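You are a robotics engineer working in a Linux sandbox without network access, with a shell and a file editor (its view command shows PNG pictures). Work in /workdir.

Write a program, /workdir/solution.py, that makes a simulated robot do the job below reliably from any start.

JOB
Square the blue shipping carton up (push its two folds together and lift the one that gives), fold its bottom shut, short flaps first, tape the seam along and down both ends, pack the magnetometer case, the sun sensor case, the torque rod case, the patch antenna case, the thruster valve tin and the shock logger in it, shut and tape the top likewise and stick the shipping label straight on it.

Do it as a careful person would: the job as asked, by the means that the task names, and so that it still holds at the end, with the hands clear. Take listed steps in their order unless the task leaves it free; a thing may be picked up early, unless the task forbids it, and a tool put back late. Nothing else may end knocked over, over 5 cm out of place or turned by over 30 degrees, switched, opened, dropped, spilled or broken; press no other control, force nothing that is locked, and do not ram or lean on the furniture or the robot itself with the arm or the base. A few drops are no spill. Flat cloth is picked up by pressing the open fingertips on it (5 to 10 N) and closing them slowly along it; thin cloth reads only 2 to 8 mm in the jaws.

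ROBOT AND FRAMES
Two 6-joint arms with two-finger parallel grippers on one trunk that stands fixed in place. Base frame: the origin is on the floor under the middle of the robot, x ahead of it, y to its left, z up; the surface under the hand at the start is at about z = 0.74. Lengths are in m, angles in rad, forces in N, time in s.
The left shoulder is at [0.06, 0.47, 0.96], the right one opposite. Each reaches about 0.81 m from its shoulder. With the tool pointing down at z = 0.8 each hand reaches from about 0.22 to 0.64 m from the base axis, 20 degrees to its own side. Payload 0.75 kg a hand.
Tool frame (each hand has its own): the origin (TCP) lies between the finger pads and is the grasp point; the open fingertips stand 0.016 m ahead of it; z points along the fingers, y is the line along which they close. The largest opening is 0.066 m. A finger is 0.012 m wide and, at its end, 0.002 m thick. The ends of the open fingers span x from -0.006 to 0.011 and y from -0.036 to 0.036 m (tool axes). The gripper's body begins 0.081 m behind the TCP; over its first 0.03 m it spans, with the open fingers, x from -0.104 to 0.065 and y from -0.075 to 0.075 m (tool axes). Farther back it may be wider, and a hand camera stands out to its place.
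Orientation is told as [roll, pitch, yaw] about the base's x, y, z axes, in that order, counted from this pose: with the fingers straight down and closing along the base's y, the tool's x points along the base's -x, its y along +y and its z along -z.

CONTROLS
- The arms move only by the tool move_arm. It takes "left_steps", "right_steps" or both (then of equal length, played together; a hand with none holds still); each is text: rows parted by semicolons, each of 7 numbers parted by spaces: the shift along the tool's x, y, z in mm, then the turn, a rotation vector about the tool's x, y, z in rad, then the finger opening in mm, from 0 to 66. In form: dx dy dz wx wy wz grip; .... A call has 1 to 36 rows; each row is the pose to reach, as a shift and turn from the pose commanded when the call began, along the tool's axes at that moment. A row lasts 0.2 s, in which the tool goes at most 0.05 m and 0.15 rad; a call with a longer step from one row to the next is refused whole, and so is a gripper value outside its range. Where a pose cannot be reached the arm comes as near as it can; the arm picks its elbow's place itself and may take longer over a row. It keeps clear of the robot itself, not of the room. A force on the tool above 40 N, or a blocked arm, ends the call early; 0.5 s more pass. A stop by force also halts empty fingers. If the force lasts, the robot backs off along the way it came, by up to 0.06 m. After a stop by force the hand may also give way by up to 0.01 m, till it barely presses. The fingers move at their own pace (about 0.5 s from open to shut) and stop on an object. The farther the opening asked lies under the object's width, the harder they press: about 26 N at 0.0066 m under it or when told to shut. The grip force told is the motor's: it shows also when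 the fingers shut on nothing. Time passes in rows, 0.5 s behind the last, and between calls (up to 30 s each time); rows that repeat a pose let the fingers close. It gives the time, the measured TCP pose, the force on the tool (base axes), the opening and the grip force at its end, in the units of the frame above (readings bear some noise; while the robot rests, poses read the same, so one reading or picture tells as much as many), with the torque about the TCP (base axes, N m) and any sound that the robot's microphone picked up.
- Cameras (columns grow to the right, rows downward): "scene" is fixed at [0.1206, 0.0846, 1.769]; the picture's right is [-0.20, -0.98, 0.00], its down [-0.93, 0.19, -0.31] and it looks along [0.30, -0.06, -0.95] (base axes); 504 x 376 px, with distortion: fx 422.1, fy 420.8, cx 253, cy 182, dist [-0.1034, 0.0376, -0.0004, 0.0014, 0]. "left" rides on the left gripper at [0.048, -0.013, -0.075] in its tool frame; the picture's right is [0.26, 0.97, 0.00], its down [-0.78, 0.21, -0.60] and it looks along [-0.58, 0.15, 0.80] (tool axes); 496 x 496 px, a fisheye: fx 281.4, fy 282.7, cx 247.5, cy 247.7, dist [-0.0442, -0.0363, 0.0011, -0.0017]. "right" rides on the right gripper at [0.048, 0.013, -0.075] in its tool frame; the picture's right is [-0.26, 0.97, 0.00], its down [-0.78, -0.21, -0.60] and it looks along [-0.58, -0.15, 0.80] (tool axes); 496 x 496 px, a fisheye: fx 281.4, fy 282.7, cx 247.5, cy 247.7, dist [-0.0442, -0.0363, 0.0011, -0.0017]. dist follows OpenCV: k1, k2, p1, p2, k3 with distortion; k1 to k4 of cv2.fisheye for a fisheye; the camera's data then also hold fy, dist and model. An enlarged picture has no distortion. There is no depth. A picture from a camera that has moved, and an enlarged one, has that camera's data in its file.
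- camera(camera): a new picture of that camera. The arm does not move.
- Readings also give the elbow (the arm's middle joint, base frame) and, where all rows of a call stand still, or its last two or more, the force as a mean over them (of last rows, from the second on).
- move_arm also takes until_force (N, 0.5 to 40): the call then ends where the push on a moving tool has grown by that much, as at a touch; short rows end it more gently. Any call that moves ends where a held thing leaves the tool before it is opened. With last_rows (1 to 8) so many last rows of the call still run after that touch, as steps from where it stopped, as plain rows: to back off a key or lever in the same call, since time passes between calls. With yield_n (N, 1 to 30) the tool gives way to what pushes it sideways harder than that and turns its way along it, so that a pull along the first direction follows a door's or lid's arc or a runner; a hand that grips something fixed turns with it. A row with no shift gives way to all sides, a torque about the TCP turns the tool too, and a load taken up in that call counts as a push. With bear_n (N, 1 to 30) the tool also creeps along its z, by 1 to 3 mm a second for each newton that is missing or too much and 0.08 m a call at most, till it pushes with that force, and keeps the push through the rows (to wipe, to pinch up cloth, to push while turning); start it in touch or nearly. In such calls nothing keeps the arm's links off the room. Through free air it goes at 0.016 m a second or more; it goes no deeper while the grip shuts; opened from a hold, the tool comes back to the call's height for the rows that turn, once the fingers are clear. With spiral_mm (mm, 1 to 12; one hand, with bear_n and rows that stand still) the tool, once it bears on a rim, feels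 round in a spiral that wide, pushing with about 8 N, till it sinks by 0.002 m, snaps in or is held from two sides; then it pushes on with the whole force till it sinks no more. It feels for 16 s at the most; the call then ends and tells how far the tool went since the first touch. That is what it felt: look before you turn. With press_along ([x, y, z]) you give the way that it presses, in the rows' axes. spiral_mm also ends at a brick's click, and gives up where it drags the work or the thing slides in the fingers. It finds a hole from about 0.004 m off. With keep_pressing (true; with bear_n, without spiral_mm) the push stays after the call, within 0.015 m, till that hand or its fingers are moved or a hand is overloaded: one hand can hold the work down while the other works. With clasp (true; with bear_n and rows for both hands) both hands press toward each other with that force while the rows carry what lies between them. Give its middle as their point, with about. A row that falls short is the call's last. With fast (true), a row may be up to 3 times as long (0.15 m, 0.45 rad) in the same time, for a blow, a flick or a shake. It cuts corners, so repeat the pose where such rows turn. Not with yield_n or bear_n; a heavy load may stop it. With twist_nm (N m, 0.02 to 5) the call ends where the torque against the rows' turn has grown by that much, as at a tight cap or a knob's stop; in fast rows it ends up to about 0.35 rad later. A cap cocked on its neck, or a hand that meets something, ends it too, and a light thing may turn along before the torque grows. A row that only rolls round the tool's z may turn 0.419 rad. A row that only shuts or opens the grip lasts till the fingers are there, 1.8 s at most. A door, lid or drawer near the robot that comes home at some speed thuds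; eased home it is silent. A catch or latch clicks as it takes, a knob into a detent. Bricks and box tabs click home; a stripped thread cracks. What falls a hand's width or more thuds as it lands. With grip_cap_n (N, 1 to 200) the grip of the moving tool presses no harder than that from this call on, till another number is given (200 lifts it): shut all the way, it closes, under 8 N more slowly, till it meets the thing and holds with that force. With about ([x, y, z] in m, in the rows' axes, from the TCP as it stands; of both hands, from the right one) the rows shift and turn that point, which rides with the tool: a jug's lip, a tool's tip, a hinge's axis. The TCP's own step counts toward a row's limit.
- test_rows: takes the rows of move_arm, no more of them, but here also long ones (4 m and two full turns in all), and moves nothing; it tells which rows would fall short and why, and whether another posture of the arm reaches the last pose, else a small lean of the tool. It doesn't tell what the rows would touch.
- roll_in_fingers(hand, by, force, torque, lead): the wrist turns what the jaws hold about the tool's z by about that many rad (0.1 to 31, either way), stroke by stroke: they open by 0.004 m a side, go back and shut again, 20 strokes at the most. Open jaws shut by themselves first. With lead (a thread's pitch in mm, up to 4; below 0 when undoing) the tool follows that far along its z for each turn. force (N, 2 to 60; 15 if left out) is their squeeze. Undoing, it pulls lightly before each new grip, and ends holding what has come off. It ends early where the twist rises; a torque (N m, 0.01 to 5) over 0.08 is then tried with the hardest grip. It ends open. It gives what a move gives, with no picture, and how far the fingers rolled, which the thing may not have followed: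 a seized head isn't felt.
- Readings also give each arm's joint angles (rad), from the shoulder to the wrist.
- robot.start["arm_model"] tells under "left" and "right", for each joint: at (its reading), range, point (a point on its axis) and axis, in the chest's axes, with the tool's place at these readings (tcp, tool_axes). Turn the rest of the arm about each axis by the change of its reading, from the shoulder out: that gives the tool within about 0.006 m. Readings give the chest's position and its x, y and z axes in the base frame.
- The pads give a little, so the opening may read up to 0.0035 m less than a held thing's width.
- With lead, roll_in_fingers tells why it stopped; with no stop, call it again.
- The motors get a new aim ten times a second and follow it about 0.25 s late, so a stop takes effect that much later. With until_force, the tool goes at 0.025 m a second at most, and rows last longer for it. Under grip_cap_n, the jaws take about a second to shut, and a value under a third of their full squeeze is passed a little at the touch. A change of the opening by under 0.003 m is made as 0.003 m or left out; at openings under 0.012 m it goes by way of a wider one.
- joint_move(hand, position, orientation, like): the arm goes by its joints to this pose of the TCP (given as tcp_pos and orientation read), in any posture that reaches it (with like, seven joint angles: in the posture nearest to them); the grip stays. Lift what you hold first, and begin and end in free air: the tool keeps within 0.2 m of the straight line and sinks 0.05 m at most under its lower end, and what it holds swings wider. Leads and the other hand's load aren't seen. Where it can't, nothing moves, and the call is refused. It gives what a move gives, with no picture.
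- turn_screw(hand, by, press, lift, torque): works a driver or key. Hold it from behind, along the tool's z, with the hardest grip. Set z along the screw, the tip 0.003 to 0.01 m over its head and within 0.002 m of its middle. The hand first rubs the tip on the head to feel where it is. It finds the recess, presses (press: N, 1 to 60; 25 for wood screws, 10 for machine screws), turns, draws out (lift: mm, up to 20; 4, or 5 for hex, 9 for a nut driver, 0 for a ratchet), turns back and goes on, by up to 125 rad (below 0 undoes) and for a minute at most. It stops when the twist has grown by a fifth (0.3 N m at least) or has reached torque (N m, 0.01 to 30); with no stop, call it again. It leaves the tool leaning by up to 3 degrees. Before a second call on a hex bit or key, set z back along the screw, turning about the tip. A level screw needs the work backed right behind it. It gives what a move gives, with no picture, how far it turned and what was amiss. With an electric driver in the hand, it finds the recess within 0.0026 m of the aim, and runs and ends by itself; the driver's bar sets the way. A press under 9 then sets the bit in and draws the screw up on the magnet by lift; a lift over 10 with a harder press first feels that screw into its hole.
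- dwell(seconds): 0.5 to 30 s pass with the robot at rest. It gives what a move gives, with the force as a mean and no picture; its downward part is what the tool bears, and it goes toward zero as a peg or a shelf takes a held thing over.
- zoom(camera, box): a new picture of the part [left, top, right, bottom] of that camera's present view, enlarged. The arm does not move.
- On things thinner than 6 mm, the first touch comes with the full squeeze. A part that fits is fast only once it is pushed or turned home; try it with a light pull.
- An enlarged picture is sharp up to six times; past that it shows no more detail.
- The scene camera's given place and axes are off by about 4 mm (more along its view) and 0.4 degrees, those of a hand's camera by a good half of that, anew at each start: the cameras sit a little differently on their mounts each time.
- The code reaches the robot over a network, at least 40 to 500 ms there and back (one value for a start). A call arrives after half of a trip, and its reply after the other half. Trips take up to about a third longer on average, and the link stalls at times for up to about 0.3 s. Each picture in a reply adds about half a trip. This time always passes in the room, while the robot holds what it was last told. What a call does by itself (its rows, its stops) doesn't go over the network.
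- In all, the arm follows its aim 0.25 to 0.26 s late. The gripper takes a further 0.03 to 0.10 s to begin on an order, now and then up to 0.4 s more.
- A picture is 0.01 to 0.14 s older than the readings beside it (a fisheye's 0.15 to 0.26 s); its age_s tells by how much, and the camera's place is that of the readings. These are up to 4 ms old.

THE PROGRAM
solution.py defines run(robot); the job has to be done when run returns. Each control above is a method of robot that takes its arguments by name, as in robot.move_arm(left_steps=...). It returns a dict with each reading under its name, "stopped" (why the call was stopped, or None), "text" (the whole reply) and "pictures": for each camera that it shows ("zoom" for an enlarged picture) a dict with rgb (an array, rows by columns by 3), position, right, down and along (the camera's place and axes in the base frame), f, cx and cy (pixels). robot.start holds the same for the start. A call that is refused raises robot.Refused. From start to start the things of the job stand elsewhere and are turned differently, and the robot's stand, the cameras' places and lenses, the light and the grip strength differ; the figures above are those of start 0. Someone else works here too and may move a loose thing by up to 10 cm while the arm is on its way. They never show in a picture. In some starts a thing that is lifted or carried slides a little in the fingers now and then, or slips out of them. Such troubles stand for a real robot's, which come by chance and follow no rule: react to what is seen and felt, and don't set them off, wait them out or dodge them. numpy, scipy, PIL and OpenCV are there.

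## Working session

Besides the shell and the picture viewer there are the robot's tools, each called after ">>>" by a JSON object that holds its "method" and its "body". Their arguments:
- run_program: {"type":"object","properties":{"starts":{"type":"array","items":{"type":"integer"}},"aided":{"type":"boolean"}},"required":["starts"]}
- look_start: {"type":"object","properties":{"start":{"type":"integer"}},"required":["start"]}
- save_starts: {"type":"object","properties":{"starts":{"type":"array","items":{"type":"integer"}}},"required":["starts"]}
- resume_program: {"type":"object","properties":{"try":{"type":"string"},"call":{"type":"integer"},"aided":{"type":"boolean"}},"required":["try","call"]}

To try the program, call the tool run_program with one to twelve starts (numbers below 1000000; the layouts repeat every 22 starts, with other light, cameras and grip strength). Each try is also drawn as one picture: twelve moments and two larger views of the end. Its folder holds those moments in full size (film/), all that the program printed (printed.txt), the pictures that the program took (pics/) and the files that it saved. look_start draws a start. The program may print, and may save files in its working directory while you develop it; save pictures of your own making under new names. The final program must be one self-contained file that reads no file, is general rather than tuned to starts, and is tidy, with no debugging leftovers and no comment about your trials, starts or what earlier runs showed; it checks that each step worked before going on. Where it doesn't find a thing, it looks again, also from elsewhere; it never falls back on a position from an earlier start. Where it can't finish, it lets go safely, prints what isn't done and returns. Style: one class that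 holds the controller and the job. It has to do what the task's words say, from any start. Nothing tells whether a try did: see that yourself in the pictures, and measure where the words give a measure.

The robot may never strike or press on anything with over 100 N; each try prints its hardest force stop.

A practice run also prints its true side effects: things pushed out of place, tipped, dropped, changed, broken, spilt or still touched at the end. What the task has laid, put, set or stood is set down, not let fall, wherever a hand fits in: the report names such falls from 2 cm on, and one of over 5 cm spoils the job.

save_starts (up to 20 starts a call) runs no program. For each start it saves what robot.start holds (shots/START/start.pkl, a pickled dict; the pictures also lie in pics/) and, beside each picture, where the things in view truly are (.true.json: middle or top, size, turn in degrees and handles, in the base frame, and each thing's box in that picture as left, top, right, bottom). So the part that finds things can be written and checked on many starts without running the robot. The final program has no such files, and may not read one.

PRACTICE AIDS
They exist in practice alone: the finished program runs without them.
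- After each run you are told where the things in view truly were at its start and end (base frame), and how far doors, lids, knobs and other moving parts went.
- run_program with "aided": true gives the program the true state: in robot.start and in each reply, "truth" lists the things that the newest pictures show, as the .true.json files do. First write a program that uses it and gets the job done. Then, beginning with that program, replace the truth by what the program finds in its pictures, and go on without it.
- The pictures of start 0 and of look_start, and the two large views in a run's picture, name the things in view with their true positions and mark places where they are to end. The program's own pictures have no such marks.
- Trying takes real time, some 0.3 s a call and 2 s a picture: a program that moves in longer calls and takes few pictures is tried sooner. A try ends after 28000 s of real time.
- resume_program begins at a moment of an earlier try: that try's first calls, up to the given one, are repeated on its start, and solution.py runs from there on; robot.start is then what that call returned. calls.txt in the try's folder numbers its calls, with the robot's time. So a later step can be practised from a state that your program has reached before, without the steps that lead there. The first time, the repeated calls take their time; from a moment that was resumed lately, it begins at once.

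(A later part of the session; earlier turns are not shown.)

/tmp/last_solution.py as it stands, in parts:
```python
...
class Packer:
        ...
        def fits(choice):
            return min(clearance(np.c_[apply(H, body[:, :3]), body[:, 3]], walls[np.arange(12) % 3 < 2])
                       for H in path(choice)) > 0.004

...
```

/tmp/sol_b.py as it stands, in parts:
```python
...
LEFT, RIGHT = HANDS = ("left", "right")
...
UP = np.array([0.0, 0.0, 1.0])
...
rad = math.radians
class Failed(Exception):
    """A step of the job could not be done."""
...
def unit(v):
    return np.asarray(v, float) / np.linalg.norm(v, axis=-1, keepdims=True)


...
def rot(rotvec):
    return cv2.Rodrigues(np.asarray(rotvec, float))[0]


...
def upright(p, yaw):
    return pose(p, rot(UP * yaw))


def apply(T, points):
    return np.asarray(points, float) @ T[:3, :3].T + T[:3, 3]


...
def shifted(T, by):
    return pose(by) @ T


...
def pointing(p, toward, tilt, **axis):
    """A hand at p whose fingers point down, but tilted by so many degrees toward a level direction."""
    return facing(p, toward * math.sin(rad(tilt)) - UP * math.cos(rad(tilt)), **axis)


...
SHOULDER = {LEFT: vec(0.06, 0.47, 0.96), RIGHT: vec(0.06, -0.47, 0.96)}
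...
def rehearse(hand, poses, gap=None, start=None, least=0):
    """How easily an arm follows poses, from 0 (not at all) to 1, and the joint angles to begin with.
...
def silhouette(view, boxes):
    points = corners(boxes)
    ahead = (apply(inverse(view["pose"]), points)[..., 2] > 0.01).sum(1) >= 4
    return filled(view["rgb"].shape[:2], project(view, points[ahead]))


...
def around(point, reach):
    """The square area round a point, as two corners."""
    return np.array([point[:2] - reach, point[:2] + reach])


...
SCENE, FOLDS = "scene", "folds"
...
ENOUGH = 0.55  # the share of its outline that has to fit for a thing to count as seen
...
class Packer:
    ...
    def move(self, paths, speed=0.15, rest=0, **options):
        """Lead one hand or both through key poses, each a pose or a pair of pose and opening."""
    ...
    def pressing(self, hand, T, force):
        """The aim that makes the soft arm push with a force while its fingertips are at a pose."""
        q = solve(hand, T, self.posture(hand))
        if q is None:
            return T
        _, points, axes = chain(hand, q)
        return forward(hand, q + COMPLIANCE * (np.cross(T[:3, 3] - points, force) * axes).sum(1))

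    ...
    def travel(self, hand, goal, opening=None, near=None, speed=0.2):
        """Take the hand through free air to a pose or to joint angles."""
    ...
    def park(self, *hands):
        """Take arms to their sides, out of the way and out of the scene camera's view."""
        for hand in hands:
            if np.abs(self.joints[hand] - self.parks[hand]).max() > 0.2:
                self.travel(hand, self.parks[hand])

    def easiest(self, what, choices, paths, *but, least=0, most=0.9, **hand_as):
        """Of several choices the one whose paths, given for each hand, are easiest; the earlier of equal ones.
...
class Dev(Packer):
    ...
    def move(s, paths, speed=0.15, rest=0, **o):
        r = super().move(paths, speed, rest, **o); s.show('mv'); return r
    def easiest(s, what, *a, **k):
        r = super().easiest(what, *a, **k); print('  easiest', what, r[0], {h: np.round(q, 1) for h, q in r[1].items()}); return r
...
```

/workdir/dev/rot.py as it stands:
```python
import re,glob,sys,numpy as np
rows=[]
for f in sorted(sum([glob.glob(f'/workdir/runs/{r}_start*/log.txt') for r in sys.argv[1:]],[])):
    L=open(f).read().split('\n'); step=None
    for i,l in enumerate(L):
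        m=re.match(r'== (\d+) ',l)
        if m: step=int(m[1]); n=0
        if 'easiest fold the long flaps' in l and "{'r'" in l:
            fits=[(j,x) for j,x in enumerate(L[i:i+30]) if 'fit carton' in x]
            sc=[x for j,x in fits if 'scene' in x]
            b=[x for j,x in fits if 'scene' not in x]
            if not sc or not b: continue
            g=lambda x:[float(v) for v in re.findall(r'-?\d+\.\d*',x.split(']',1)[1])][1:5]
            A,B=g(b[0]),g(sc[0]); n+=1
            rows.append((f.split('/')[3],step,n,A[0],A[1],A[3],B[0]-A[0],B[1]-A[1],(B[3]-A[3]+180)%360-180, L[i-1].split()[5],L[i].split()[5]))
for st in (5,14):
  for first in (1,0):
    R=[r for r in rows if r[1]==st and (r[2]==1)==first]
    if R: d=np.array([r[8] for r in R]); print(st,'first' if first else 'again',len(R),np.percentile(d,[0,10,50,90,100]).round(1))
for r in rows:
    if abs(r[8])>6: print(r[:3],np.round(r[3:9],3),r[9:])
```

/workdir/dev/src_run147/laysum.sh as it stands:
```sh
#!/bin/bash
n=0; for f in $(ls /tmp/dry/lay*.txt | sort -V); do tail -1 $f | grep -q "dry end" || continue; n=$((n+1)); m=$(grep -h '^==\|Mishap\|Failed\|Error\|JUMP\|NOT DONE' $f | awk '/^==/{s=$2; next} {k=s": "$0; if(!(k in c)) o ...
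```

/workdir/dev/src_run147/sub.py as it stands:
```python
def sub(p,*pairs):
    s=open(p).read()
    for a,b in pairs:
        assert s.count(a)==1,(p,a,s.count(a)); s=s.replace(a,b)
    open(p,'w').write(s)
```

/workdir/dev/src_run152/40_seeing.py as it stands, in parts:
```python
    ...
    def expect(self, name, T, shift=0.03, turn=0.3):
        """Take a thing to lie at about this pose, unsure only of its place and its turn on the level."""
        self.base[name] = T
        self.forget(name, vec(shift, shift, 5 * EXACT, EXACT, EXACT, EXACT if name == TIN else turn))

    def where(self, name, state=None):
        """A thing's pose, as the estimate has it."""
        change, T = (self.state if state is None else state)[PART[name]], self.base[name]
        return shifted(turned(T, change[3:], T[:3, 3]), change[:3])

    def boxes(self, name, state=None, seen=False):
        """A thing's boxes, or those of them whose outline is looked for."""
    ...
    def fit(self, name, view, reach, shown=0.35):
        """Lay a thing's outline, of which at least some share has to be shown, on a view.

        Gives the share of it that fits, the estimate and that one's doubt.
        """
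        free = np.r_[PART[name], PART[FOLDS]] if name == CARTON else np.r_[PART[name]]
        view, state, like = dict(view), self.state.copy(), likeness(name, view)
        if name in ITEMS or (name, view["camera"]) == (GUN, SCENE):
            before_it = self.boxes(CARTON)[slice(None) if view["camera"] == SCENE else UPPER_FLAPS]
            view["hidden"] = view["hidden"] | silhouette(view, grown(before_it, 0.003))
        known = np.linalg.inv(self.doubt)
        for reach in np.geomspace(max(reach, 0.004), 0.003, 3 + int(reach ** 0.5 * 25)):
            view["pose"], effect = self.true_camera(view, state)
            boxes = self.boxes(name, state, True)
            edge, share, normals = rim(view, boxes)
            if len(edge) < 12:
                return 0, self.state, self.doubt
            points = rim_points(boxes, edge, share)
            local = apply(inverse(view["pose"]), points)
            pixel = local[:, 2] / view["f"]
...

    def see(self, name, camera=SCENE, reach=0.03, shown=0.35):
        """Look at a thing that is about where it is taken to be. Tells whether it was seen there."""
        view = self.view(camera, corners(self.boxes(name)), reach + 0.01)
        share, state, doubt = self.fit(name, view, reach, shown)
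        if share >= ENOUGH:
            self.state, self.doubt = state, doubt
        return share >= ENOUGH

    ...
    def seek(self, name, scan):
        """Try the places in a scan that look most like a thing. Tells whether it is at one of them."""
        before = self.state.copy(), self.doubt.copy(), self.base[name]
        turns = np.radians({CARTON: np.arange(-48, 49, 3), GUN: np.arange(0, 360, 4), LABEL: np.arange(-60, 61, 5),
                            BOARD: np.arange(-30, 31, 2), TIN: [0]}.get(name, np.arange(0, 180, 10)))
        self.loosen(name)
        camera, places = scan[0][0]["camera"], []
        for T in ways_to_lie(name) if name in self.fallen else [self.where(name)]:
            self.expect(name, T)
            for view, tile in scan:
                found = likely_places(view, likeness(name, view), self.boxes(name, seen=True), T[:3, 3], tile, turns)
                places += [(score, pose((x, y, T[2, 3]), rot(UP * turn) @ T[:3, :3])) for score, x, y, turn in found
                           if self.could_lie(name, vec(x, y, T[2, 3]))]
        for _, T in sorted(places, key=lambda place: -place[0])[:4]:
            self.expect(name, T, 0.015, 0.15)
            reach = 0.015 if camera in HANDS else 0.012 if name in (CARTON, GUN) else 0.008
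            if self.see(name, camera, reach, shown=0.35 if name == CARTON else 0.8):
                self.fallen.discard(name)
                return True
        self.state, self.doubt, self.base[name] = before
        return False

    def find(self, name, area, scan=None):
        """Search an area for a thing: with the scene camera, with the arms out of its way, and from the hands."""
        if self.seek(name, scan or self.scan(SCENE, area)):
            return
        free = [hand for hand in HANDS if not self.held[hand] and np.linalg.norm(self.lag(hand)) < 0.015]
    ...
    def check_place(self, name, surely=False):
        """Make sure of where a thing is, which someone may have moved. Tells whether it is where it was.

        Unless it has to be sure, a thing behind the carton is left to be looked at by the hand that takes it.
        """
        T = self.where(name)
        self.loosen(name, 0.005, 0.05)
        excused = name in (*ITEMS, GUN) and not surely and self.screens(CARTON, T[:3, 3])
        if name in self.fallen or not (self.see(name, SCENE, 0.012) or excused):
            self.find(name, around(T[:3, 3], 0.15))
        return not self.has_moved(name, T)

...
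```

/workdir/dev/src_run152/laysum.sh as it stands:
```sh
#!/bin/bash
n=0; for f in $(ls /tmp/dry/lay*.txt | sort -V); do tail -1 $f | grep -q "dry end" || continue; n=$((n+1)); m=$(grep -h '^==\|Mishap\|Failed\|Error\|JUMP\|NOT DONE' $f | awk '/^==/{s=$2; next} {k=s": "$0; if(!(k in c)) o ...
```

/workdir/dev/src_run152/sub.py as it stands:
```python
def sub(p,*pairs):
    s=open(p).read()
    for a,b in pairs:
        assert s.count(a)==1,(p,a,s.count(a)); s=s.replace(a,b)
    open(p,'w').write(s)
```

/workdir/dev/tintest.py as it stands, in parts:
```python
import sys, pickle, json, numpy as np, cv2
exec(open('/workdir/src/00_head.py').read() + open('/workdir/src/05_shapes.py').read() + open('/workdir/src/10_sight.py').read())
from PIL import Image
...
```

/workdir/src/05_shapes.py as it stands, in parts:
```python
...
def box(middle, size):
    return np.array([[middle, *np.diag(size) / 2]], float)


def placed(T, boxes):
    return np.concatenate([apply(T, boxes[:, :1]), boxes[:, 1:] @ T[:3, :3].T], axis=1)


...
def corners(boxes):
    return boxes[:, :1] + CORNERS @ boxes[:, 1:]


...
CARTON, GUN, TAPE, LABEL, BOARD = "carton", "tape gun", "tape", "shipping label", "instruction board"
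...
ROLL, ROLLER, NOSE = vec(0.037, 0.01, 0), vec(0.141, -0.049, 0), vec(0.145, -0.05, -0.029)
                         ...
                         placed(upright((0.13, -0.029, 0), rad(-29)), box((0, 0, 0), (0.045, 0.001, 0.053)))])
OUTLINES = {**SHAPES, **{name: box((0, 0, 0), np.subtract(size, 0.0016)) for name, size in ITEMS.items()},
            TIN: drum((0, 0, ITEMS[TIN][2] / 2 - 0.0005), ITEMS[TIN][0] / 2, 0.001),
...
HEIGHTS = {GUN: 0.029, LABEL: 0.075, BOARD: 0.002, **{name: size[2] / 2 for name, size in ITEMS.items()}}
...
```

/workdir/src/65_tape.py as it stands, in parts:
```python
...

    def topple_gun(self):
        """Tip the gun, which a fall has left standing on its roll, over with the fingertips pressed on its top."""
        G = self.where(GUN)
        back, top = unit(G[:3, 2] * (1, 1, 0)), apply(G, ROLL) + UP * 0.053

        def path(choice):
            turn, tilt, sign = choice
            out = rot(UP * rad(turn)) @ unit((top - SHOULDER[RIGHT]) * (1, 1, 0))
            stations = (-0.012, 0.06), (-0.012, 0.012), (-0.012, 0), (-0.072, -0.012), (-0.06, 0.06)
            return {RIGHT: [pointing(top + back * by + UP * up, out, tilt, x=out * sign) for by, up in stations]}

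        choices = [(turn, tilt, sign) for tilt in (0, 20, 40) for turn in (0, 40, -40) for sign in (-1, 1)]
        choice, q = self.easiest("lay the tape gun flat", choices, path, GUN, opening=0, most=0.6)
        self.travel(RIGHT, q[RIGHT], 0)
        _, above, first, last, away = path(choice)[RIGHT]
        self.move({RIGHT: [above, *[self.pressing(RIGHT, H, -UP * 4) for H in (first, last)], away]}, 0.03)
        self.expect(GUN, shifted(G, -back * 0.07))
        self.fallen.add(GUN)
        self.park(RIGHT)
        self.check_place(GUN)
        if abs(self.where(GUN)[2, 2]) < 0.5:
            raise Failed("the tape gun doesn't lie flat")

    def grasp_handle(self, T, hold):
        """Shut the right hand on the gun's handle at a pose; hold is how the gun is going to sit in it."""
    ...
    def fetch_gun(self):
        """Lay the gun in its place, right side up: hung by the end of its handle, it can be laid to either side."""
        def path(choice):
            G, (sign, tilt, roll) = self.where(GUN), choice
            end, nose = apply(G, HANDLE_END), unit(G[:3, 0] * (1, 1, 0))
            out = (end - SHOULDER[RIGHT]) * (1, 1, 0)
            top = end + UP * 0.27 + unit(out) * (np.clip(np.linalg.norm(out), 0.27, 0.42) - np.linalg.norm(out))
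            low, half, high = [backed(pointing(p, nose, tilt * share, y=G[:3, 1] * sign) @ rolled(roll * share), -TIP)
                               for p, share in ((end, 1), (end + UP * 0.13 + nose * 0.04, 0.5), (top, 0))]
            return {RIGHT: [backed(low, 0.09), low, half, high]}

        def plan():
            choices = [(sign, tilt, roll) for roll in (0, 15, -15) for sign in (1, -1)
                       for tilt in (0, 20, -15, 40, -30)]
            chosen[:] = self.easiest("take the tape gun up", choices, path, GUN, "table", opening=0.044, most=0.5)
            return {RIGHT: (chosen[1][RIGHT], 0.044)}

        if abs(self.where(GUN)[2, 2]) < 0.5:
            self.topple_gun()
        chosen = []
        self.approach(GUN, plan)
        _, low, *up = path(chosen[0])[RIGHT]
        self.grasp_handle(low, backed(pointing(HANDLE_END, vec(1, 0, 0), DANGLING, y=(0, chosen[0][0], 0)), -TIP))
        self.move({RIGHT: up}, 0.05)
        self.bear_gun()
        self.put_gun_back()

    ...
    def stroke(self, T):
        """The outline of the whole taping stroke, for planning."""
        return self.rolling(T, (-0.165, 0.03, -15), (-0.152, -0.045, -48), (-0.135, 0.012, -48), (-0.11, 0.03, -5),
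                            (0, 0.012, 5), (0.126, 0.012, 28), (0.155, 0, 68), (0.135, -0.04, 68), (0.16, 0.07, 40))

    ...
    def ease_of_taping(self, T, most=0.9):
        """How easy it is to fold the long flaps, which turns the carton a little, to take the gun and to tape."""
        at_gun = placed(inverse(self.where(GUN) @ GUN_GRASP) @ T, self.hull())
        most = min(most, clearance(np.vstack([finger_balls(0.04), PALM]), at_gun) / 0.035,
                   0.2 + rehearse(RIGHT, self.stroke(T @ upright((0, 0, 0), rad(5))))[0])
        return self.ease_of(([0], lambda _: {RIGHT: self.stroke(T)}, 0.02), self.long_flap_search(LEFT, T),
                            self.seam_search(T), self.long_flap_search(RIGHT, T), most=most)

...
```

View /tmp/a.png

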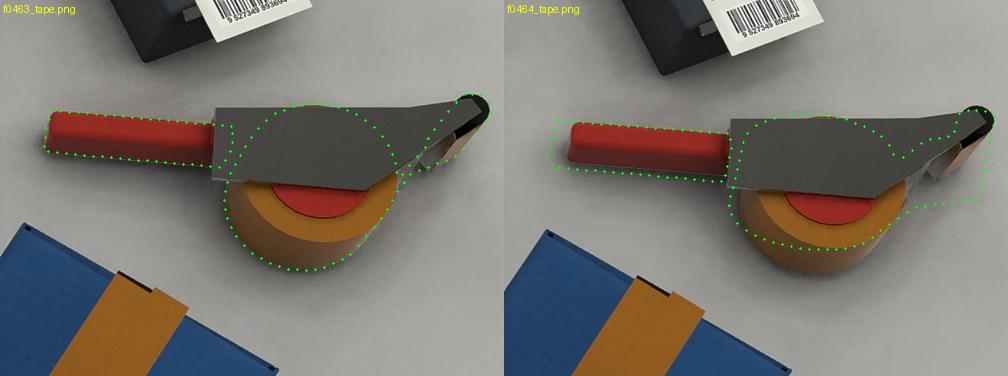

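```bash
cd /workdir/src; /workdir/dev/sum.sh 153 | cut -c1-260; PYTHONPATH=. python3 - <<'E'
from sub import sub
sub('65_tape.py',('''                   0.2 + rehearse(RIGHT, self.stroke(T @ upright((0, 0, 0), rad(5))))[0])''','''                   max(0.2, rehearse(RIGHT, self.stroke(T @ upright((0, 0, 0), rad(5))))[0]))'''),
('''    def topple_gun(self):
        """Tip the gun, which a fall has left standing on its roll, over with the fingertips pressed on its top."""
        G = self.where(GUN)
        back, top = unit(G[:3, 2] * (1, 1, 0)), apply(G, ROLL) + UP * 0.053

        def path(choice):
            turn, tilt, sign = choice
            out = rot(UP * rad(turn)) @ unit((top - SHOULDER[RIGHT]) * (1, 1, 0))
            stations = (-0.012, 0.06), (-0.012, 0.012), (-0.012, 0), (-0.072, -0.012), (-0.06, 0.06)
            return {RIGHT: [pointing(top + back * by + UP * up, out, tilt, x=out * sign) for by, up in stations]}

        choices = [(turn, tilt, sign) for tilt in (0, 20, 40) for turn in (0, 40, -40) for sign in (-1, 1)]
        choice, q = self.easiest("lay the tape gun flat", choices, path, GUN, opening=0, most=0.6)
        self.travel(RIGHT, q[RIGHT], 0)
        _, above, first, last, away = path(choice)[RIGHT]
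        self.move({RIGHT: [above, *[self.pressing(RIGHT, H, -UP * 4) for H in (first, last)], away]}, 0.03)
        self.expect(GUN, shifted(G, -back * 0.07))
        self.fallen.add(GUN)
        self.park(RIGHT)
        self.check_place(GUN)
        if abs(self.where(GUN)[2, 2]) < 0.5:
            raise Failed("the tape gun doesn't lie flat")
''','''    def nudge_gun(self):
        """Press on the fallen gun's top, to tip it over if it stands on its roll, else to draw it toward its place."""
        G = self.where(GUN)
        if abs(G[2, 2]) < 0.5:
            way = -unit(G[:3, 2] * (1, 1, 0))
            top, by, force = apply(G, ROLL) + UP * 0.053 + way * 0.012, way * 0.06 - UP * 0.012, 4
        else:
            way = unit((self.gun_place - G)[:3, 3] * (1, 1, 0))
            top, by, force = apply(G, ROLL / 2) + UP * HEIGHTS[GUN], way * 0.12, 7

        def path(choice):
            turn, tilt, sign = choice
            out = rot(UP * rad(turn)) @ unit((top - SHOULDER[RIGHT]) * (1, 1, 0))
            stations = UP * 0.06, UP * 0.012, 0, by, by * 0.8 + UP * 0.07
            return {RIGHT: [pointing(top + station, out, tilt, x=out * sign) for station in stations]}

        choices = [(turn, tilt, sign) for tilt in (0, 20, 40, -20) for turn in (0, 40, -40) for sign in (-1, 1)]
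        choice, q = self.easiest("nudge the tape gun", choices, path, GUN, opening=0, most=0.6)
        self.travel(RIGHT, q[RIGHT], 0)
        _, above, first, last, away = path(choice)[RIGHT]
        self.move({RIGHT: [above, *[self.pressing(RIGHT, H, -UP * force) for H in (first, last)], away]}, 0.03)
        self.expect(GUN, shifted(G, way * 0.08))
        self.fallen.add(GUN)
        self.park(RIGHT)
        self.check_place(GUN)
'''),
('''        def plan():
            choices = [(sign, tilt, roll) for roll in (0, 15, -15) for sign in (1, -1)
''','''        def plan():
            if abs(self.where(GUN)[2, 2]) < 0.5:
                raise Failed("the tape gun doesn't lie flat")
            choices = [(sign, tilt, roll) for roll in (0, 15, -15) for sign in (1, -1)
'''),
('''        if abs(self.where(GUN)[2, 2]) < 0.5:
            self.topple_gun()
        chosen = []
''','''        chosen = []
        for _ in range(2):
            try:
                plan()
            except Failed:
                self.nudge_gun()
'''))
sub('05_shapes.py',('''OUTLINES = {''','''GUN_PLATE = box((0.06, -0.018, -0.029), (0.19, 0.08, 0.002))  # its grey side plate, which hardly shows
OUTLINES = {'''))
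sub('40_seeing.py',('''        known = np.linalg.inv(self.doubt)
''','''        if name == GUN and self.where(GUN)[2, 2] < -0.5:
            view["hidden"], shown = view["hidden"] | silhouette(view, placed(self.where(GUN), GUN_PLATE)), shown * 0.7
        known = np.linalg.inv(self.doubt)
'''),
('''    def see(self, name, camera=SCENE, reach=0.03, shown=0.35):
        """Look at a thing that is about where it is taken to be. Tells whether it was seen there."""
        view = self.view(camera, corners(self.boxes(name)), reach + 0.01)
        share, state, doubt = self.fit(name, view, reach, shown)
''','''    def close_up(self, name, camera, reach):
        return self.view(camera, corners(self.boxes(name)), reach + 0.01)

    def see(self, name, camera=SCENE, reach=0.03):
        """Look at a thing that is about where it is taken to be. Tells whether it was seen there."""
        share, state, doubt = self.fit(name, self.close_up(name, camera, reach), reach)
'''),
('''        for _, T in sorted(places, key=lambda place: -place[0])[:4]:
            self.expect(name, T, 0.015, 0.15)
            reach = 0.015 if camera in HANDS else 0.012 if name in (CARTON, GUN) else 0.008
            if self.see(name, camera, reach, shown=0.35 if name == CARTON else 0.8):
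                self.fallen.discard(name)
                return True
        self.state, self.doubt, self.base[name] = before
        return False
''','''        reach = 0.015 if camera in HANDS else 0.012 if name in (CARTON, GUN) else 0.008
        for _, T in sorted(places, key=lambda place: -place[0])[:4]:
            self.expect(name, T, 0.015, 0.15)
            fits.append((*self.fit(name, self.close_up(name, camera, reach), reach, 0.35 if name == CARTON else 0.8), T))
            if fits[-1][0] > (0.8 if name in self.fallen else ENOUGH):
                break
        share, self.state, self.doubt, self.base[name] = max(fits, key=lambda fit: fit[0])
        if share > ENOUGH:
            self.fallen.discard(name)
        return share > ENOUGH
'''),
('''        before = self.state.copy(), self.doubt.copy(), self.base[name]
        turns''','''        fits = [(ENOUGH, self.state.copy(), self.doubt.copy(), self.base[name])]
        turns'''),
('''            self.find(name, around(T[:3, 3], 0.15))''','''            self.find(name, around(T[:3, 3], 0.25 if name == GUN and GUN in self.fallen else 0.15))'''))
E
awk 'length>120' [0-8]*.py; grep -n "shown=" [0-8]*.py; cat dry.py | sed -n 1,58p | grep -n "see\b\|seek\|fit" ; sed -n 15,24p /workdir/runs/153_start177/calls.txt | cut -c1-80; grep -n "^21[6-9]\|^22[01]" /workdir/runs/153_start177/calls.txt | cut -c1-100; grep -n "^27[5-9]\|^28[01]" /workdir/runs/153_start180/calls.txt | cut -c1-100
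```

```text
--- 153_start155 [801] t=2219 end | l [ 801
  5: Mishap: INJECTED after the seam.
  14: Mishap: the carton has turned away.
  14: Mishap: INJECTED after folding.
  14: SHORT 622 ["right hand out of reach, approached as far as the arm can: row 21 (row 21: the arm can't take that pose from this posture; short by 0.017 m and 0.07 rad)"]
--- 153_start177 [334] t=741 end | l [0 334
  5: [214] t=485 STOP stopped in row 31 (right hand): the held thing left the tool; the commanded pose is now the measured 
  5: Mishap: the tape gun slipped out of the right hand.
  5: Mishap: there is no room to take the tape gun up.
  5: Mishap: there is no room to take the tape gun up.
  5: Mishap: there is no room to take the tape gun up.
  5: NOT DONE shut and tape its bottom
--- 153_start180 [466] t=1018 end | l [ 466
  5: Mishap: INJECTED after the seam.
  5: [273] t=722 STOP stopped in row 29 (right hand): the held thing left the tool; the commanded pose is now the measured 
  5: Mishap: the tape gun slipped out of the right hand.
  5: Mishap: the tape gun is nowhere to be seen.
  5: Mishap: the tape gun is nowhere to be seen.
  5: NOT DONE shut and tape its bottom
--- 153_start182 [773] t=1992 end | l [ 773
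  5: Mishap: INJECTED after the seam.
  10: Mishap: the torque rod case isn't between the fingers.
  14: Mishap: INJECTED after folding.
  16: SHORT 717 ["left hand out of reach, approached as far as the arm can: row 6 (row 6: the arm can't take that pose from this posture; short by 0.006 m and 0.017 rad)"]
--- 153_start187 [758] t=2133 end | l [ 758
  5: Mishap: INJECTED after the seam.
  14: Mishap: INJECTED after folding.
--- 153_start227 [775] t=2005 end | l [ 775
  5: Mishap: INJECTED after the seam.
  14: Mishap: INJECTED after folding.
            fits.append((*self.fit(name, self.close_up(name, camera, reach), reach, 0.35 if name == CARTON else 0.8), T))
40_seeing.py:83:    def fit(self, name, view, reach, shown=0.35):
24:Dev.__init__=init; Dev.fit=lambda s,n,v,r,*a:(1,s.state.copy(),s.doubt.copy()); Dev.told=lambda s,t='':None
15 29.8 s dwell
16 29.9 s zoom
17 33.7 s move_arm
18 34.8 s dwell
19 35.0 s zoom
20 41.5 s move_arm
21 45.4 s move_arm
22 46.5 s dwell
23 46.6 s zoom
24 49.6 s move_arm
216:216 486.4 s joint_move
217:217 487.6 s move_arm
218:218 489.9 s move_arm
219:219 497.7 s move_arm
220:220 500.0 s move_arm
221:221 500.2 s zoom
275:275 724.4 s joint_move
276:276 725.7 s move_arm
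277:277 728.0 s move_arm
278:278 734.8 s move_arm
279:279 740.2 s move_arm
280:280 740.4 s zoom
281:281 740.9 s zoom
```

```bash
cd /workdir/src; PYTHONPATH=. python3 - <<'E'
from sub import sub
sub('40_seeing.py',('''            fits.append((*self.fit(name, self.close_up(name, camera, reach), reach, 0.35 if name == CARTON else 0.8), T))
''','''            view = self.close_up(name, camera, reach)
            fits.append((*self.fit(name, view, reach, 0.35 if name == CARTON else 0.8), T))
'''))
E
cd ../runs; awk '/== 14 /,0' 153_start155/log.txt | awk '/easiest fold the long/,0' | cut -c1-165 | grep -v "fit \(mag\|sun\|tor\|pat\|thr\|sho\)" | head -16;  grep -B8 -A8 "SHORT 622" 153_start155/log.txt | cut -c1-165; python3 ../dev/rot.py 153
```

```text
  easiest fold the long flaps 25 {'l': (0.99, [-0.8, 0.6, 1.4, -0.9, 0.8, 0.3])}
  easiest fold the long flaps -15 {'r': (0.99, [0.7, -0.3, 2.6, 1.1, 0.4, 0.4])}
  [569] fit carton left 1.00 [ 0.349 -0.13   0.792] 140.2 [89. -1. 85.  3. 85.] [ 0.3 -0.5  0.8 -1.8 -1.9  0.1]
  [571] fit carton right 0.93 [ 0.347 -0.131  0.792] 140.2 [89. -1. 85.  3. 85.] [ 0.   0.1 -0.3 -0.2  1.  -1.7]
[572] t=1581 mv | l [ 0.352 -0.084  0.85 ] e[ 8 -7 20] F[ 5 -4  8] g0.0/23 | r [ 0.301 -0.137  0.846] e[4 6 7] F[-1  0  8] g0.0/23
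[573] t=1584 mv | l [ 0.35  -0.084  0.847] e[ 6 -6 16] F[ 3 -2 10] g0.0/23 | r [ 0.373 -0.199  0.848] e[-2  6  6] F[3 5 4] g0.0/23
[574] t=1588 mv | l [ 0.311 -0.087  0.849] e[ 15 -11  42] F[ 1 10 20] g64.9 | r [ 0.374 -0.202  0.848] e[-1  3  6] F[3 1 1] g0.0/23
[575] t=1590 mv | l [ 0.311 -0.087  0.849] e[ 15 -11  42] F[ 1 12 22] g64.9 | r [ 0.347 -0.233  0.927] e[-1  0 -1] F[ 4  2 -1] g0.0/23
  [577] fit carton scene 1.00 [ 0.36  -0.134  0.792] 149.4 [89. 90. 90. 90. 89.] 
Mishap: the carton has turned away.
[578] t=1597 mv | l [ 0.305 -0.084  0.918] e[ 0 -2 -1] F[-1  0 -3] g65.5 | r [ 0.153 -0.611  1.045] e[2 0 2] F[ 1 -2  1] g0.0/22
  [582] fit carton scene 0.85 [ 0.361 -0.135  0.792] 149.5 [89. 90. 90. 90. 89.] 
  [583] fit tape scene 0.73 [ 0.43  -0.493  0.769] 21.5  
  easiest hold the carton T {'l': (0.97, [-1.0, 0.4, 2.1, -2.4, 0.4, -0.4])}
  easiest hold the carton T {'r': (0.97, [0.1, 0.6, 1.9, -2.1, -1.2, 0.8])}
  [588] fit carton left 0.53 [ 0.362 -0.135  0.792] 149.3 [90. 90. 90. 90. 89.] [ 0.3 -0.6  0.7 -1.9 -1.7  0. ]
[612] t=1689 mv | l [ 0.31  -0.094  0.85 ] e[ 16 -11  43] F[ 4  6 19] g65.5 | r [ 0.376 -0.205  0.849] e[-2  4  7] F[4 1 0] g0.0/25
[613] t=1692 mv | l [ 0.31  -0.093  0.85 ] e[ 15 -11  43] F[ 3  5 19] g65.5 | r [ 0.351 -0.238  0.927] e[-1 -1 -2] F[ 2  1 -2] g0.0/25
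  [615] fit carton scene 1.01 [ 0.348 -0.127  0.792] 144.9 [89. 90. 90. 90. 89.] 
Mishap: INJECTED after folding.
[616] t=1699 mv | l [ 0.304 -0.09   0.918] e[ 0 -1 -1] F[ 0  1 -3] g66.0 | r [ 0.149 -0.61   1.041] e[-2  1 -2] F[ 1 -2  0] g0.0/25
  [620] fit carton scene 0.83 [ 0.349 -0.128  0.792] 144.8 [90. 90. 90. 90. 88.] 
  easiest hold the carton T {'l': (0.8, [-0.9, 0.4, 2.1, -2.2, 0.5, -0.6])}
  easiest hold the carton T {'r': (0.97, [0.1, 0.5, 2.0, -2.0, -1.2, 0.7])}
SHORT 622 ["right hand out of reach, approached as far as the arm can: row 21 (row 21: the arm can't take that pose from this posture; short by 0.017 m and 0.07 rad)
  [627] fit carton left 0.55 [ 0.35  -0.128  0.792] 144.6 [90. 90. 90. 90. 88.] [ 0.3 -0.6  0.8 -2.  -1.8  0. ]
  [629] fit carton right 0.89 [ 0.349 -0.128  0.792] 144.5 [90. 91. 90. 92. 88.] [-0.   0.  -0.2 -0.4  0.6 -2. ]
[630] t=1736 mv | l [ 0.304 -0.002  0.819] e[1 1 2] F[-2  4  2] g60.0 | r [ 0.394 -0.253  0.815] e[-1  0 -2] F[ 1 -1  2] g59.6
[631] t=1737 mv | l [ 0.306 -0.009  0.814] e[2 0 2] F[-3  7  4] g60.3 | r [ 0.392 -0.246  0.812] e[-1  1 -1] F[1 0 2] g59.6
[633] t=1741 mv | l [ 0.288 -0.015  0.811] e[ 2  2 -1] F[ 4 -4 -4] g60.0 | r [ 0.413 -0.239  0.812] e[ 0 -1 -1] F[-6 -1  2] g59.8
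[634] t=1743 mv | l [ 0.287 -0.015  0.811] e[ 2  2 -1] F[ 3 -3 -3] g60.0 | r [ 0.413 -0.239  0.812] e[ 1 -1 -1] F[-6 -2  2] g59.8
[636] t=1747 mv | l [0.277 0.013 0.829] e[ 0  1 -2] F[ 2 -5 -4] g60.0 | r [ 0.423 -0.265  0.833] e[1 0 2] F[-1  0 -3] g59.6
  [640] fit carton scene 0.83 [ 0.35  -0.129  0.792] 153.1 [89. 91. 90. 92. 88.] 
5 first 6 [3.4 3.5 4.  4.6 4.9]
5 again 3 [0.  0.  0.1 0.2 0.2]
14 first 4 [1.9 2.  3.4 7.9 9.2]
14 again 5 [0.1 0.1 0.3 1.4 1.6]
('153_start155', 14, 1) [ 3.490e-01 -1.300e-01  1.402e+02  1.100e-02 -4.000e-03  9.200e+00] ('25', '-15')
```

```bash
cd /workdir/src; ls; wc -l [0-8][0-9]_*.py; cat mk.sh; cat dryall.sh; ./laysum.sh | tail -20
```

```text
00_head.py
05_shapes.py
10_sight.py
30_motion.py
40_seeing.py
50_square.py
55_carry.py
60_flaps.py
65_tape.py
70_pack.py
75_label.py
80_job.py
dev.py
drop.py
dropdry.py
dropdry2.py
dry.py
dry_more.py
dryall.sh
drylay.sh
inj.py
laysum.sh
lg.sh
mk.sh
old
sub.py
t1.py
t2.py
t3.py
t4.py
tlib.py
tr.py
v.sh
y.py
y0.py
y1.py
y2.py
y3.py
ychain.py
yr.py
z.py
   225 00_head.py
   161 05_shapes.py
   213 10_sight.py
   304 30_motion.py
   331 40_seeing.py
   224 50_square.py
   182 55_carry.py
   121 60_flaps.py
   327 65_tape.py
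   269 70_pack.py
   134 75_label.py
    84 80_job.py
  2575 total
#!/bin/bash
cd /workdir/src; cat [0-8][0-9]_*.py dev.py tr.py "$@" > ../solution.py
#!/bin/bash
# dryall.sh [starts]: last lines of dry runs
for s in ${@:-0 1 2 3 4 5 6 7 8 9 10 11 12 13 14 15 16 17 18 19 20 21}; do echo $s; done | OMP_NUM_THREADS=1 OPENBLAS_NUM_THREADS=1 xargs -P2 -I{} sh -c '/workdir/src/dry.py {} > /tmp/dry/out{}.txt 2>&1'
for s in ${@:-0 1 2 3 4 5 6 7 8 9 10 11 12 13 14 15 16 17 18 19 20 21}; do echo "$s: $(grep '^==' /tmp/dry/out$s.txt | tail -1) $(grep -h 'Mishap\|Failed\|Error\|JUMP\|^NOTE' /tmp/dry/out$s.txt | head -${N:-3} | tr '\n' ' ') $(tail -1 /tmp/dry/out$s.txt | cut -c1-16)"; done
lay8 3: JUMP left 0.5625576779762299 x1; 
lay54 16: Mishap: there is no room to take the label. x4; 16: NOT DONE lay the label on x2; 
lay65 13: Mishap: there is no room to take the shock logger. x4; 13: NOT DONE pack the shock logger x2; 
lay66 2: Mishap: the right hand can't reach [ 0.65 -0.03  0.74]. x4; 
89 done
```

```bash
cd /workdir/src; ./mk.sh y.py; cp ../solution.py /tmp/sol_b.py; (SOL=/tmp/sol_b.py N=4 ./dryall.sh 0 1 2 3 4 5 6 7 > /tmp/dry_a.txt 2>&1 &) ; cat 00_head.py 80_job.py
```

```text
"""Square up, tape, pack and label a shipping carton with two arms.

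Poses are 4 x 4 matrices in the base frame. A hand's pose is that of the point between its fingertips.

The things are found by laying the outlines of simple box models on the pictures. The same estimate holds the errors
of the joints' readings and of the cameras' mounts, so each look from a hand also corrects that arm. A motion is
rehearsed on a model of the arm, among the known things, before it is made. The arms are soft: they press by aiming
beyond what they touch, and feel by how far they trail their aim.
"""
import itertools
import math
import re

import cv2
import numpy as np
from scipy.sparse.csgraph import dijkstra
from scipy.spatial.distance import cdist
from scipy.spatial.transform import Rotation

LEFT, RIGHT = HANDS = ("left", "right")
OTHER, SIDES = {LEFT: RIGHT, RIGHT: LEFT}, ((LEFT, 1), (RIGHT, -1))
UP = np.array([0.0, 0.0, 1.0])
TABLE = 0.74
rad = math.radians


class Failed(Exception):
    """A step of the job could not be done."""


# ---------------------------------------------------------------- geometry

def vec(*values):
    return np.array(values, float)


def unit(v):
    return np.asarray(v, float) / np.linalg.norm(v, axis=-1, keepdims=True)


def heading(angle):
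    """The level direction at an angle from the x axis."""
    return vec(math.cos(angle), math.sin(angle), 0)


def azimuth(v):
    return math.atan2(v[1], v[0])


def wrap(angle, period=2 * math.pi):
    return (angle + period / 2) % period - period / 2


def rot(rotvec):
    return cv2.Rodrigues(np.asarray(rotvec, float))[0]


def rotvec(R):
    return Rotation.from_matrix(R).as_rotvec()


def pose(p=(0, 0, 0), R=None):
    T = np.eye(4)
    T[:3, 3] = p
    if R is not None:
        T[:3, :3] = R
    return T


def facing(p, z, x=None, y=None):
    """The pose at p with this z axis and with its x or y axis as near as can be to the one given."""
    z = unit(z)
    x = unit(np.cross(y if x is None else np.cross(z, x), z))
    return pose(p, np.column_stack([x, np.cross(z, x), z]))


def upright(p, yaw):
    return pose(p, rot(UP * yaw))


def apply(T, points):
    return np.asarray(points, float) @ T[:3, :3].T + T[:3, 3]


def inverse(T):
    return pose(-T[:3, :3].T @ T[:3, 3], T[:3, :3].T)


def shifted(T, by):
    return pose(by) @ T


def backed(T, by):
    """The hand pose drawn back along its fingers."""
    return T @ pose((0, 0, -by))


def pitched(degrees):
    return pose(R=rot((0, rad(degrees), 0)))


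def rolled(degrees):
    return pose(R=rot((rad(degrees), 0, 0)))


def turned(T, by, about):
    """A pose turned by a rotation vector about a point."""
    R = rot(by)
    return pose(about - R @ about, R) @ T


def blend(A, B, t):
    """The pose at a share of the way from one pose to another."""
    return pose(A[:3, 3] + (B[:3, 3] - A[:3, 3]) * t, A[:3, :3] @ rot(rotvec(A[:3, :3].T @ B[:3, :3]) * t))


def pointing(p, toward, tilt, **axis):
    """A hand at p whose fingers point down, but tilted by so many degrees toward a level direction."""
    return facing(p, toward * math.sin(rad(tilt)) - UP * math.cos(rad(tilt)), **axis)


def apart(A, B):
    """Distance and angle between two poses."""
    return np.linalg.norm(B[:3, 3] - A[:3, 3]), np.linalg.norm(rotvec(A[:3, :3].T @ B[:3, :3]))


# ---------------------------------------------------------------- the arms
# Joints: azimuth, shoulder, elbow, forearm roll, wrist bend, tool roll; right-handed on both arms.

SHOULDER = {LEFT: vec(0.06, 0.47, 0.96), RIGHT: vec(0.06, -0.47, 0.96)}
JOINT_SIGN = {LEFT: vec(-1, 1, 1, -1, 1, -1), RIGHT: np.ones(6)}
JOINT_LOW = vec(-3.054, -1.815, 0.035, -3.054, -1.833, -3.054)
JOINT_HIGH = vec(3.054, 1.222, 3.107, 3.054, 2.199, 3.054)
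SWING = vec(0.5, 0.5, 0.4, 0.2, 0.2, 0.15)  # about how far each joint moves the hand, in m a rad
UPPER_ARM, FOREARM = vec(0.06, 0, 0.3), 0.3
HAND, TIP = 0.2157, 0.016  # from the wrist and from the TCP to the fingertips
FINGERS_DOWN = np.diag([-1.0, 1.0, -1.0])
OPEN = 0.066
COMPLIANCE = vec(0.0062, 0.005, 0.0045, 0.011, 0.008, 0.05)  # how far each joint gives, in rad a N m
NO_LOAD = (0, (0, 0, 0))  # a mass, and its place in the hand


def chain(hand, q):
    """The fingertip pose, and a point on and the axis of each joint."""
    R, frames = np.eye(3), []
    for angle, axis in zip(q, np.eye(3)[[2, 1, 1, 2, 1, 2]]):
        R = R @ rot(axis * angle)
        frames.append((R, R @ axis))
    elbow = SHOULDER[hand] + frames[1][0] @ UPPER_ARM
    wrist = elbow + frames[2][0][:, 2] * FOREARM
    points = np.array([SHOULDER[hand], SHOULDER[hand], elbow, wrist, wrist, wrist])
    return pose(wrist + R[:, 2] * HAND, R), points, np.array([axis for _, axis in frames])


def forward(hand, q):
    return chain(hand, q)[0]


def joint_room(q):
    """How far the joints are from their nearest stop."""
    return min((q - JOINT_LOW).min(), (JOINT_HIGH - q).min())


def spare_reach(hand, T):
    """How much farther than to a pose the arm could stretch."""
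    return np.linalg.norm(UPPER_ARM) + FOREARM - math.dist(backed(T, HAND)[:3, 3], SHOULDER[hand])


def postures(hand, T):
    """The two sets of joint angles that give a fingertip pose, or none if it is too far or too near."""
    w = backed(T, HAND)[:3, 3] - SHOULDER[hand]
    d, upper, crank = np.linalg.norm(w), np.linalg.norm(UPPER_ARM), math.atan2(UPPER_ARM[0], UPPER_ARM[2])
    if not 0.1 < d < upper + FOREARM - 0.003:
        return []
    shoulder = math.atan2(math.hypot(w[0], w[1]), w[2]) - crank
    shoulder -= math.acos((upper ** 2 + d ** 2 - FOREARM ** 2) / (2 * upper * d))
    elbow = math.pi + crank - math.acos((upper ** 2 + FOREARM ** 2 - d ** 2) / (2 * upper * FOREARM))
    M = (rot(UP * azimuth(w)) @ rot((0, shoulder + elbow, 0))).T @ T[:3, :3]
    q = vec(azimuth(w), shoulder, elbow, math.atan2(M[1, 2], M[0, 2]), math.acos(np.clip(M[2, 2], -1, 1)),
            math.atan2(M[2, 1], -M[2, 0]))
    return sorted([q, wrap(q * vec(1, 1, 1, 1, -1, 1) + vec(0, 0, 0, math.pi, 0, math.pi))], key=lambda q: abs(q[3]))


def solve(hand, T, near=None):
    """Joint angles within their limits for a fingertip pose, nearest to the ones given, or None."""
    if near is None:
        return next((q for q in postures(hand, T) if joint_room(q) > 0.12), None)
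    q = min((near + wrap(q - near) for q in postures(hand, T)), key=lambda q: np.abs(q - near).sum(), default=None)
    return q if q is not None and joint_room(q) > 0.03 else None


def rehearse(hand, poses, gap=None, start=None, least=0):
    """How easily an arm follows poses, from 0 (not at all) to 1, and the joint angles to begin with.

    What counts is the least of its room in the joints, its spare reach, the bend of its wrist and its gap to things.
    """
    best, steps = (0, None), [(poses[0], True)]
    for A, B in zip(poses, poses[1:]):
        parts = 1 + int(np.dot(apart(A, B), (16, 4)))
        steps += [(blend(A, B, k / parts), False) for k in range(1, parts)] + [(B, True)]
    for q in postures(hand, poses[0]) if start is None else [start]:
        first, ease = q, 1 - 0.01 * np.abs(q[3::2]).sum()
        for T, key in steps:
            q = solve(hand, T, q)
            if q is None:
                break
            ease = min(ease, joint_room(q) / 0.3, spare_reach(hand, T) / 0.04, q[4] * np.sign(first[4]) / 0.25,
                       gap(q) / 0.02 if gap and key else 1)
            if ease <= max(best[0], least):
                break
        else:
            best = ease, first
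    return best


def drag(hand, q, side, load):
    """How far each motor's aim has to lead its joint to bear the arm's weight and a load, and to beat friction."""
    T, points, axes = chain(hand, q)
    masses = (((points[1] + points[2]) / 2, 1.2, 2), ((points[2] + points[3]) / 2, 0.9, 3), (points[3], 0.5, 4),
              (apply(T, (-0.01, 0, 0.08 - HAND)), 0.9, 6))
    weight = sum((np.cross(at - points, -9.81 * mass * UP) * axes).sum(1) * (np.arange(6) < borne_by)
                 for at, mass, borne_by in masses)
    carried = (np.cross(apply(T, load[1]) - points, -9.81 * load[0] * UP) * axes).sum(1)
    friction = vec(2.7, 10 + 0.85 * abs(weight[1]) + 2.5 * abs(carried[1]), 9.6, 3.2, 4.8, 3.6)
    return (friction * side - vec(0, 2.3, 1.4, 11, 6, 0) * weight) / 1000 - vec(0, 0.0049, 0.0105, 0, 0, 0) * carried

    # ------------------------------------------------------------ the job

    def shut_and_tape(self):
        """Fold the upper flaps, the short ones first, and tape them, going on from where they are seen to be."""
        half_done = [(a, 88, b, 88) for a, b in ((0, 0), (48, 48), (90, 48), (48, 90)) if self.short_flaps_shut()]
        self.see_carton(self.flaps(), *half_done, (0, 0, 0, 0))
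        if not self.short_flaps_shut():
            self.fold_short_flaps()
        if self.flaps()[::2].max() < 20:
            self.slide_open(ASLANT, self.ease_of_taping)
        elif (ease := self.ease_of_taping(self.where(CARTON))) < 0.4:
            self.look_round()
            if better := [spot for spot in self.rated(self.spots(ASLANT), self.ease_of_taping) if spot[1] > ease + 0.2]:
                self.slide_shut(better)
        if self.flaps().min() > 76 and len(self.bare_seam()) < 8:
            self.hold_beside_seam()
        else:
            self.fold_long_flaps()
        self.take_gun()
        self.lay_tape()

    def turn_over(self):
        """Stand the carton on its taped bottom, if possible where it is easy to pack."""
        if not self.lower_flaps:
            self.lower_flaps = SQUARE
            self.expect_carton(self.where(CARTON) @ rolled(180), (90, 0, 0, 0, 0))
        self.make_room()
        self.stand_up(lambda T, most: max(min(most, 0.25), self.ease_of_packing(T, most)))

    def clear_hands(self):
        """Draw the hands back from what they touch, lay down what they hold, and park them."""
        for hand in sorted(HANDS, key=lambda hand: bool(self.holding[hand])):
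            name, T = self.holding[hand], self.at(hand)
            if not name and self.reading[hand + "_grip_force"] > 5:
                self.let_go(hand, self.gap(hand) + 0.015)
            path = [T, backed(T, 0.008), shifted(backed(T, 0.012), UP * 0.06)]
            if T[2, 3] < 1 and rehearse(hand, path, start=self.posture(hand))[0]:
                self.move({hand: path}, 0.06)
            if name == GUN:
                self.lift_gun()
                self.put_gun_back()
            elif name in ITEMS:
                self.put_aside(hand)
            self.park(hand)

    def attempt(self, step, *arguments):
        """Do a step. After a mishap, clear the hands and begin it anew. Tells whether it got done."""
        for again in range(4):
            try:
                if again:
                    self.clear_hands()
                step(*arguments)
                return True
            except (Failed, self.robot.Refused, LookupError, ValueError, cv2.error) as mishap:
                print(f"Mishap: {mishap}.")
        return False

    def steps(self):
        """The job, as (what it is in words, the step, its arguments)."""
        return [("check the arms by their cameras", self.calibrate), ("find the things", self.survey),
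                ("make room", self.make_room), ("square the carton up", self.square_up),
                ("stand it bottom up", self.stand_up), ("shut and tape its bottom", self.shut_and_tape),
                ("put the tape gun down", self.return_gun), ("turn the carton over", self.turn_over),
                *[("pack the " + name, self.pack, name) for name in ITEMS],
                ("shut and tape the top", self.shut_and_tape), ("put the tape gun back", self.return_gun),
                ("lay the label on", self.lay_label), ("press its end on", self.smooth_label),
                ("see that the label is straight", self.check_label)]

    def do_job(self):
        """Do the steps in their order, up to one that fails; a tape gun that is astray doesn't hold up the rest."""
        undone, stuck = [], False
        for words, step, *arguments in self.steps():
            if stuck or not self.attempt(step, *arguments):
                undone.append(words)
                stuck = stuck or step != self.return_gun
        if self.holding[RIGHT] == LABEL:
            self.attempt(self.return_label)
        self.attempt(self.clear_hands)
        print(f"Not done: {'; '.join(undone)}." if undone else "The carton is packed, taped and labelled.")


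def run(robot):
    Packer(robot).do_job()
```

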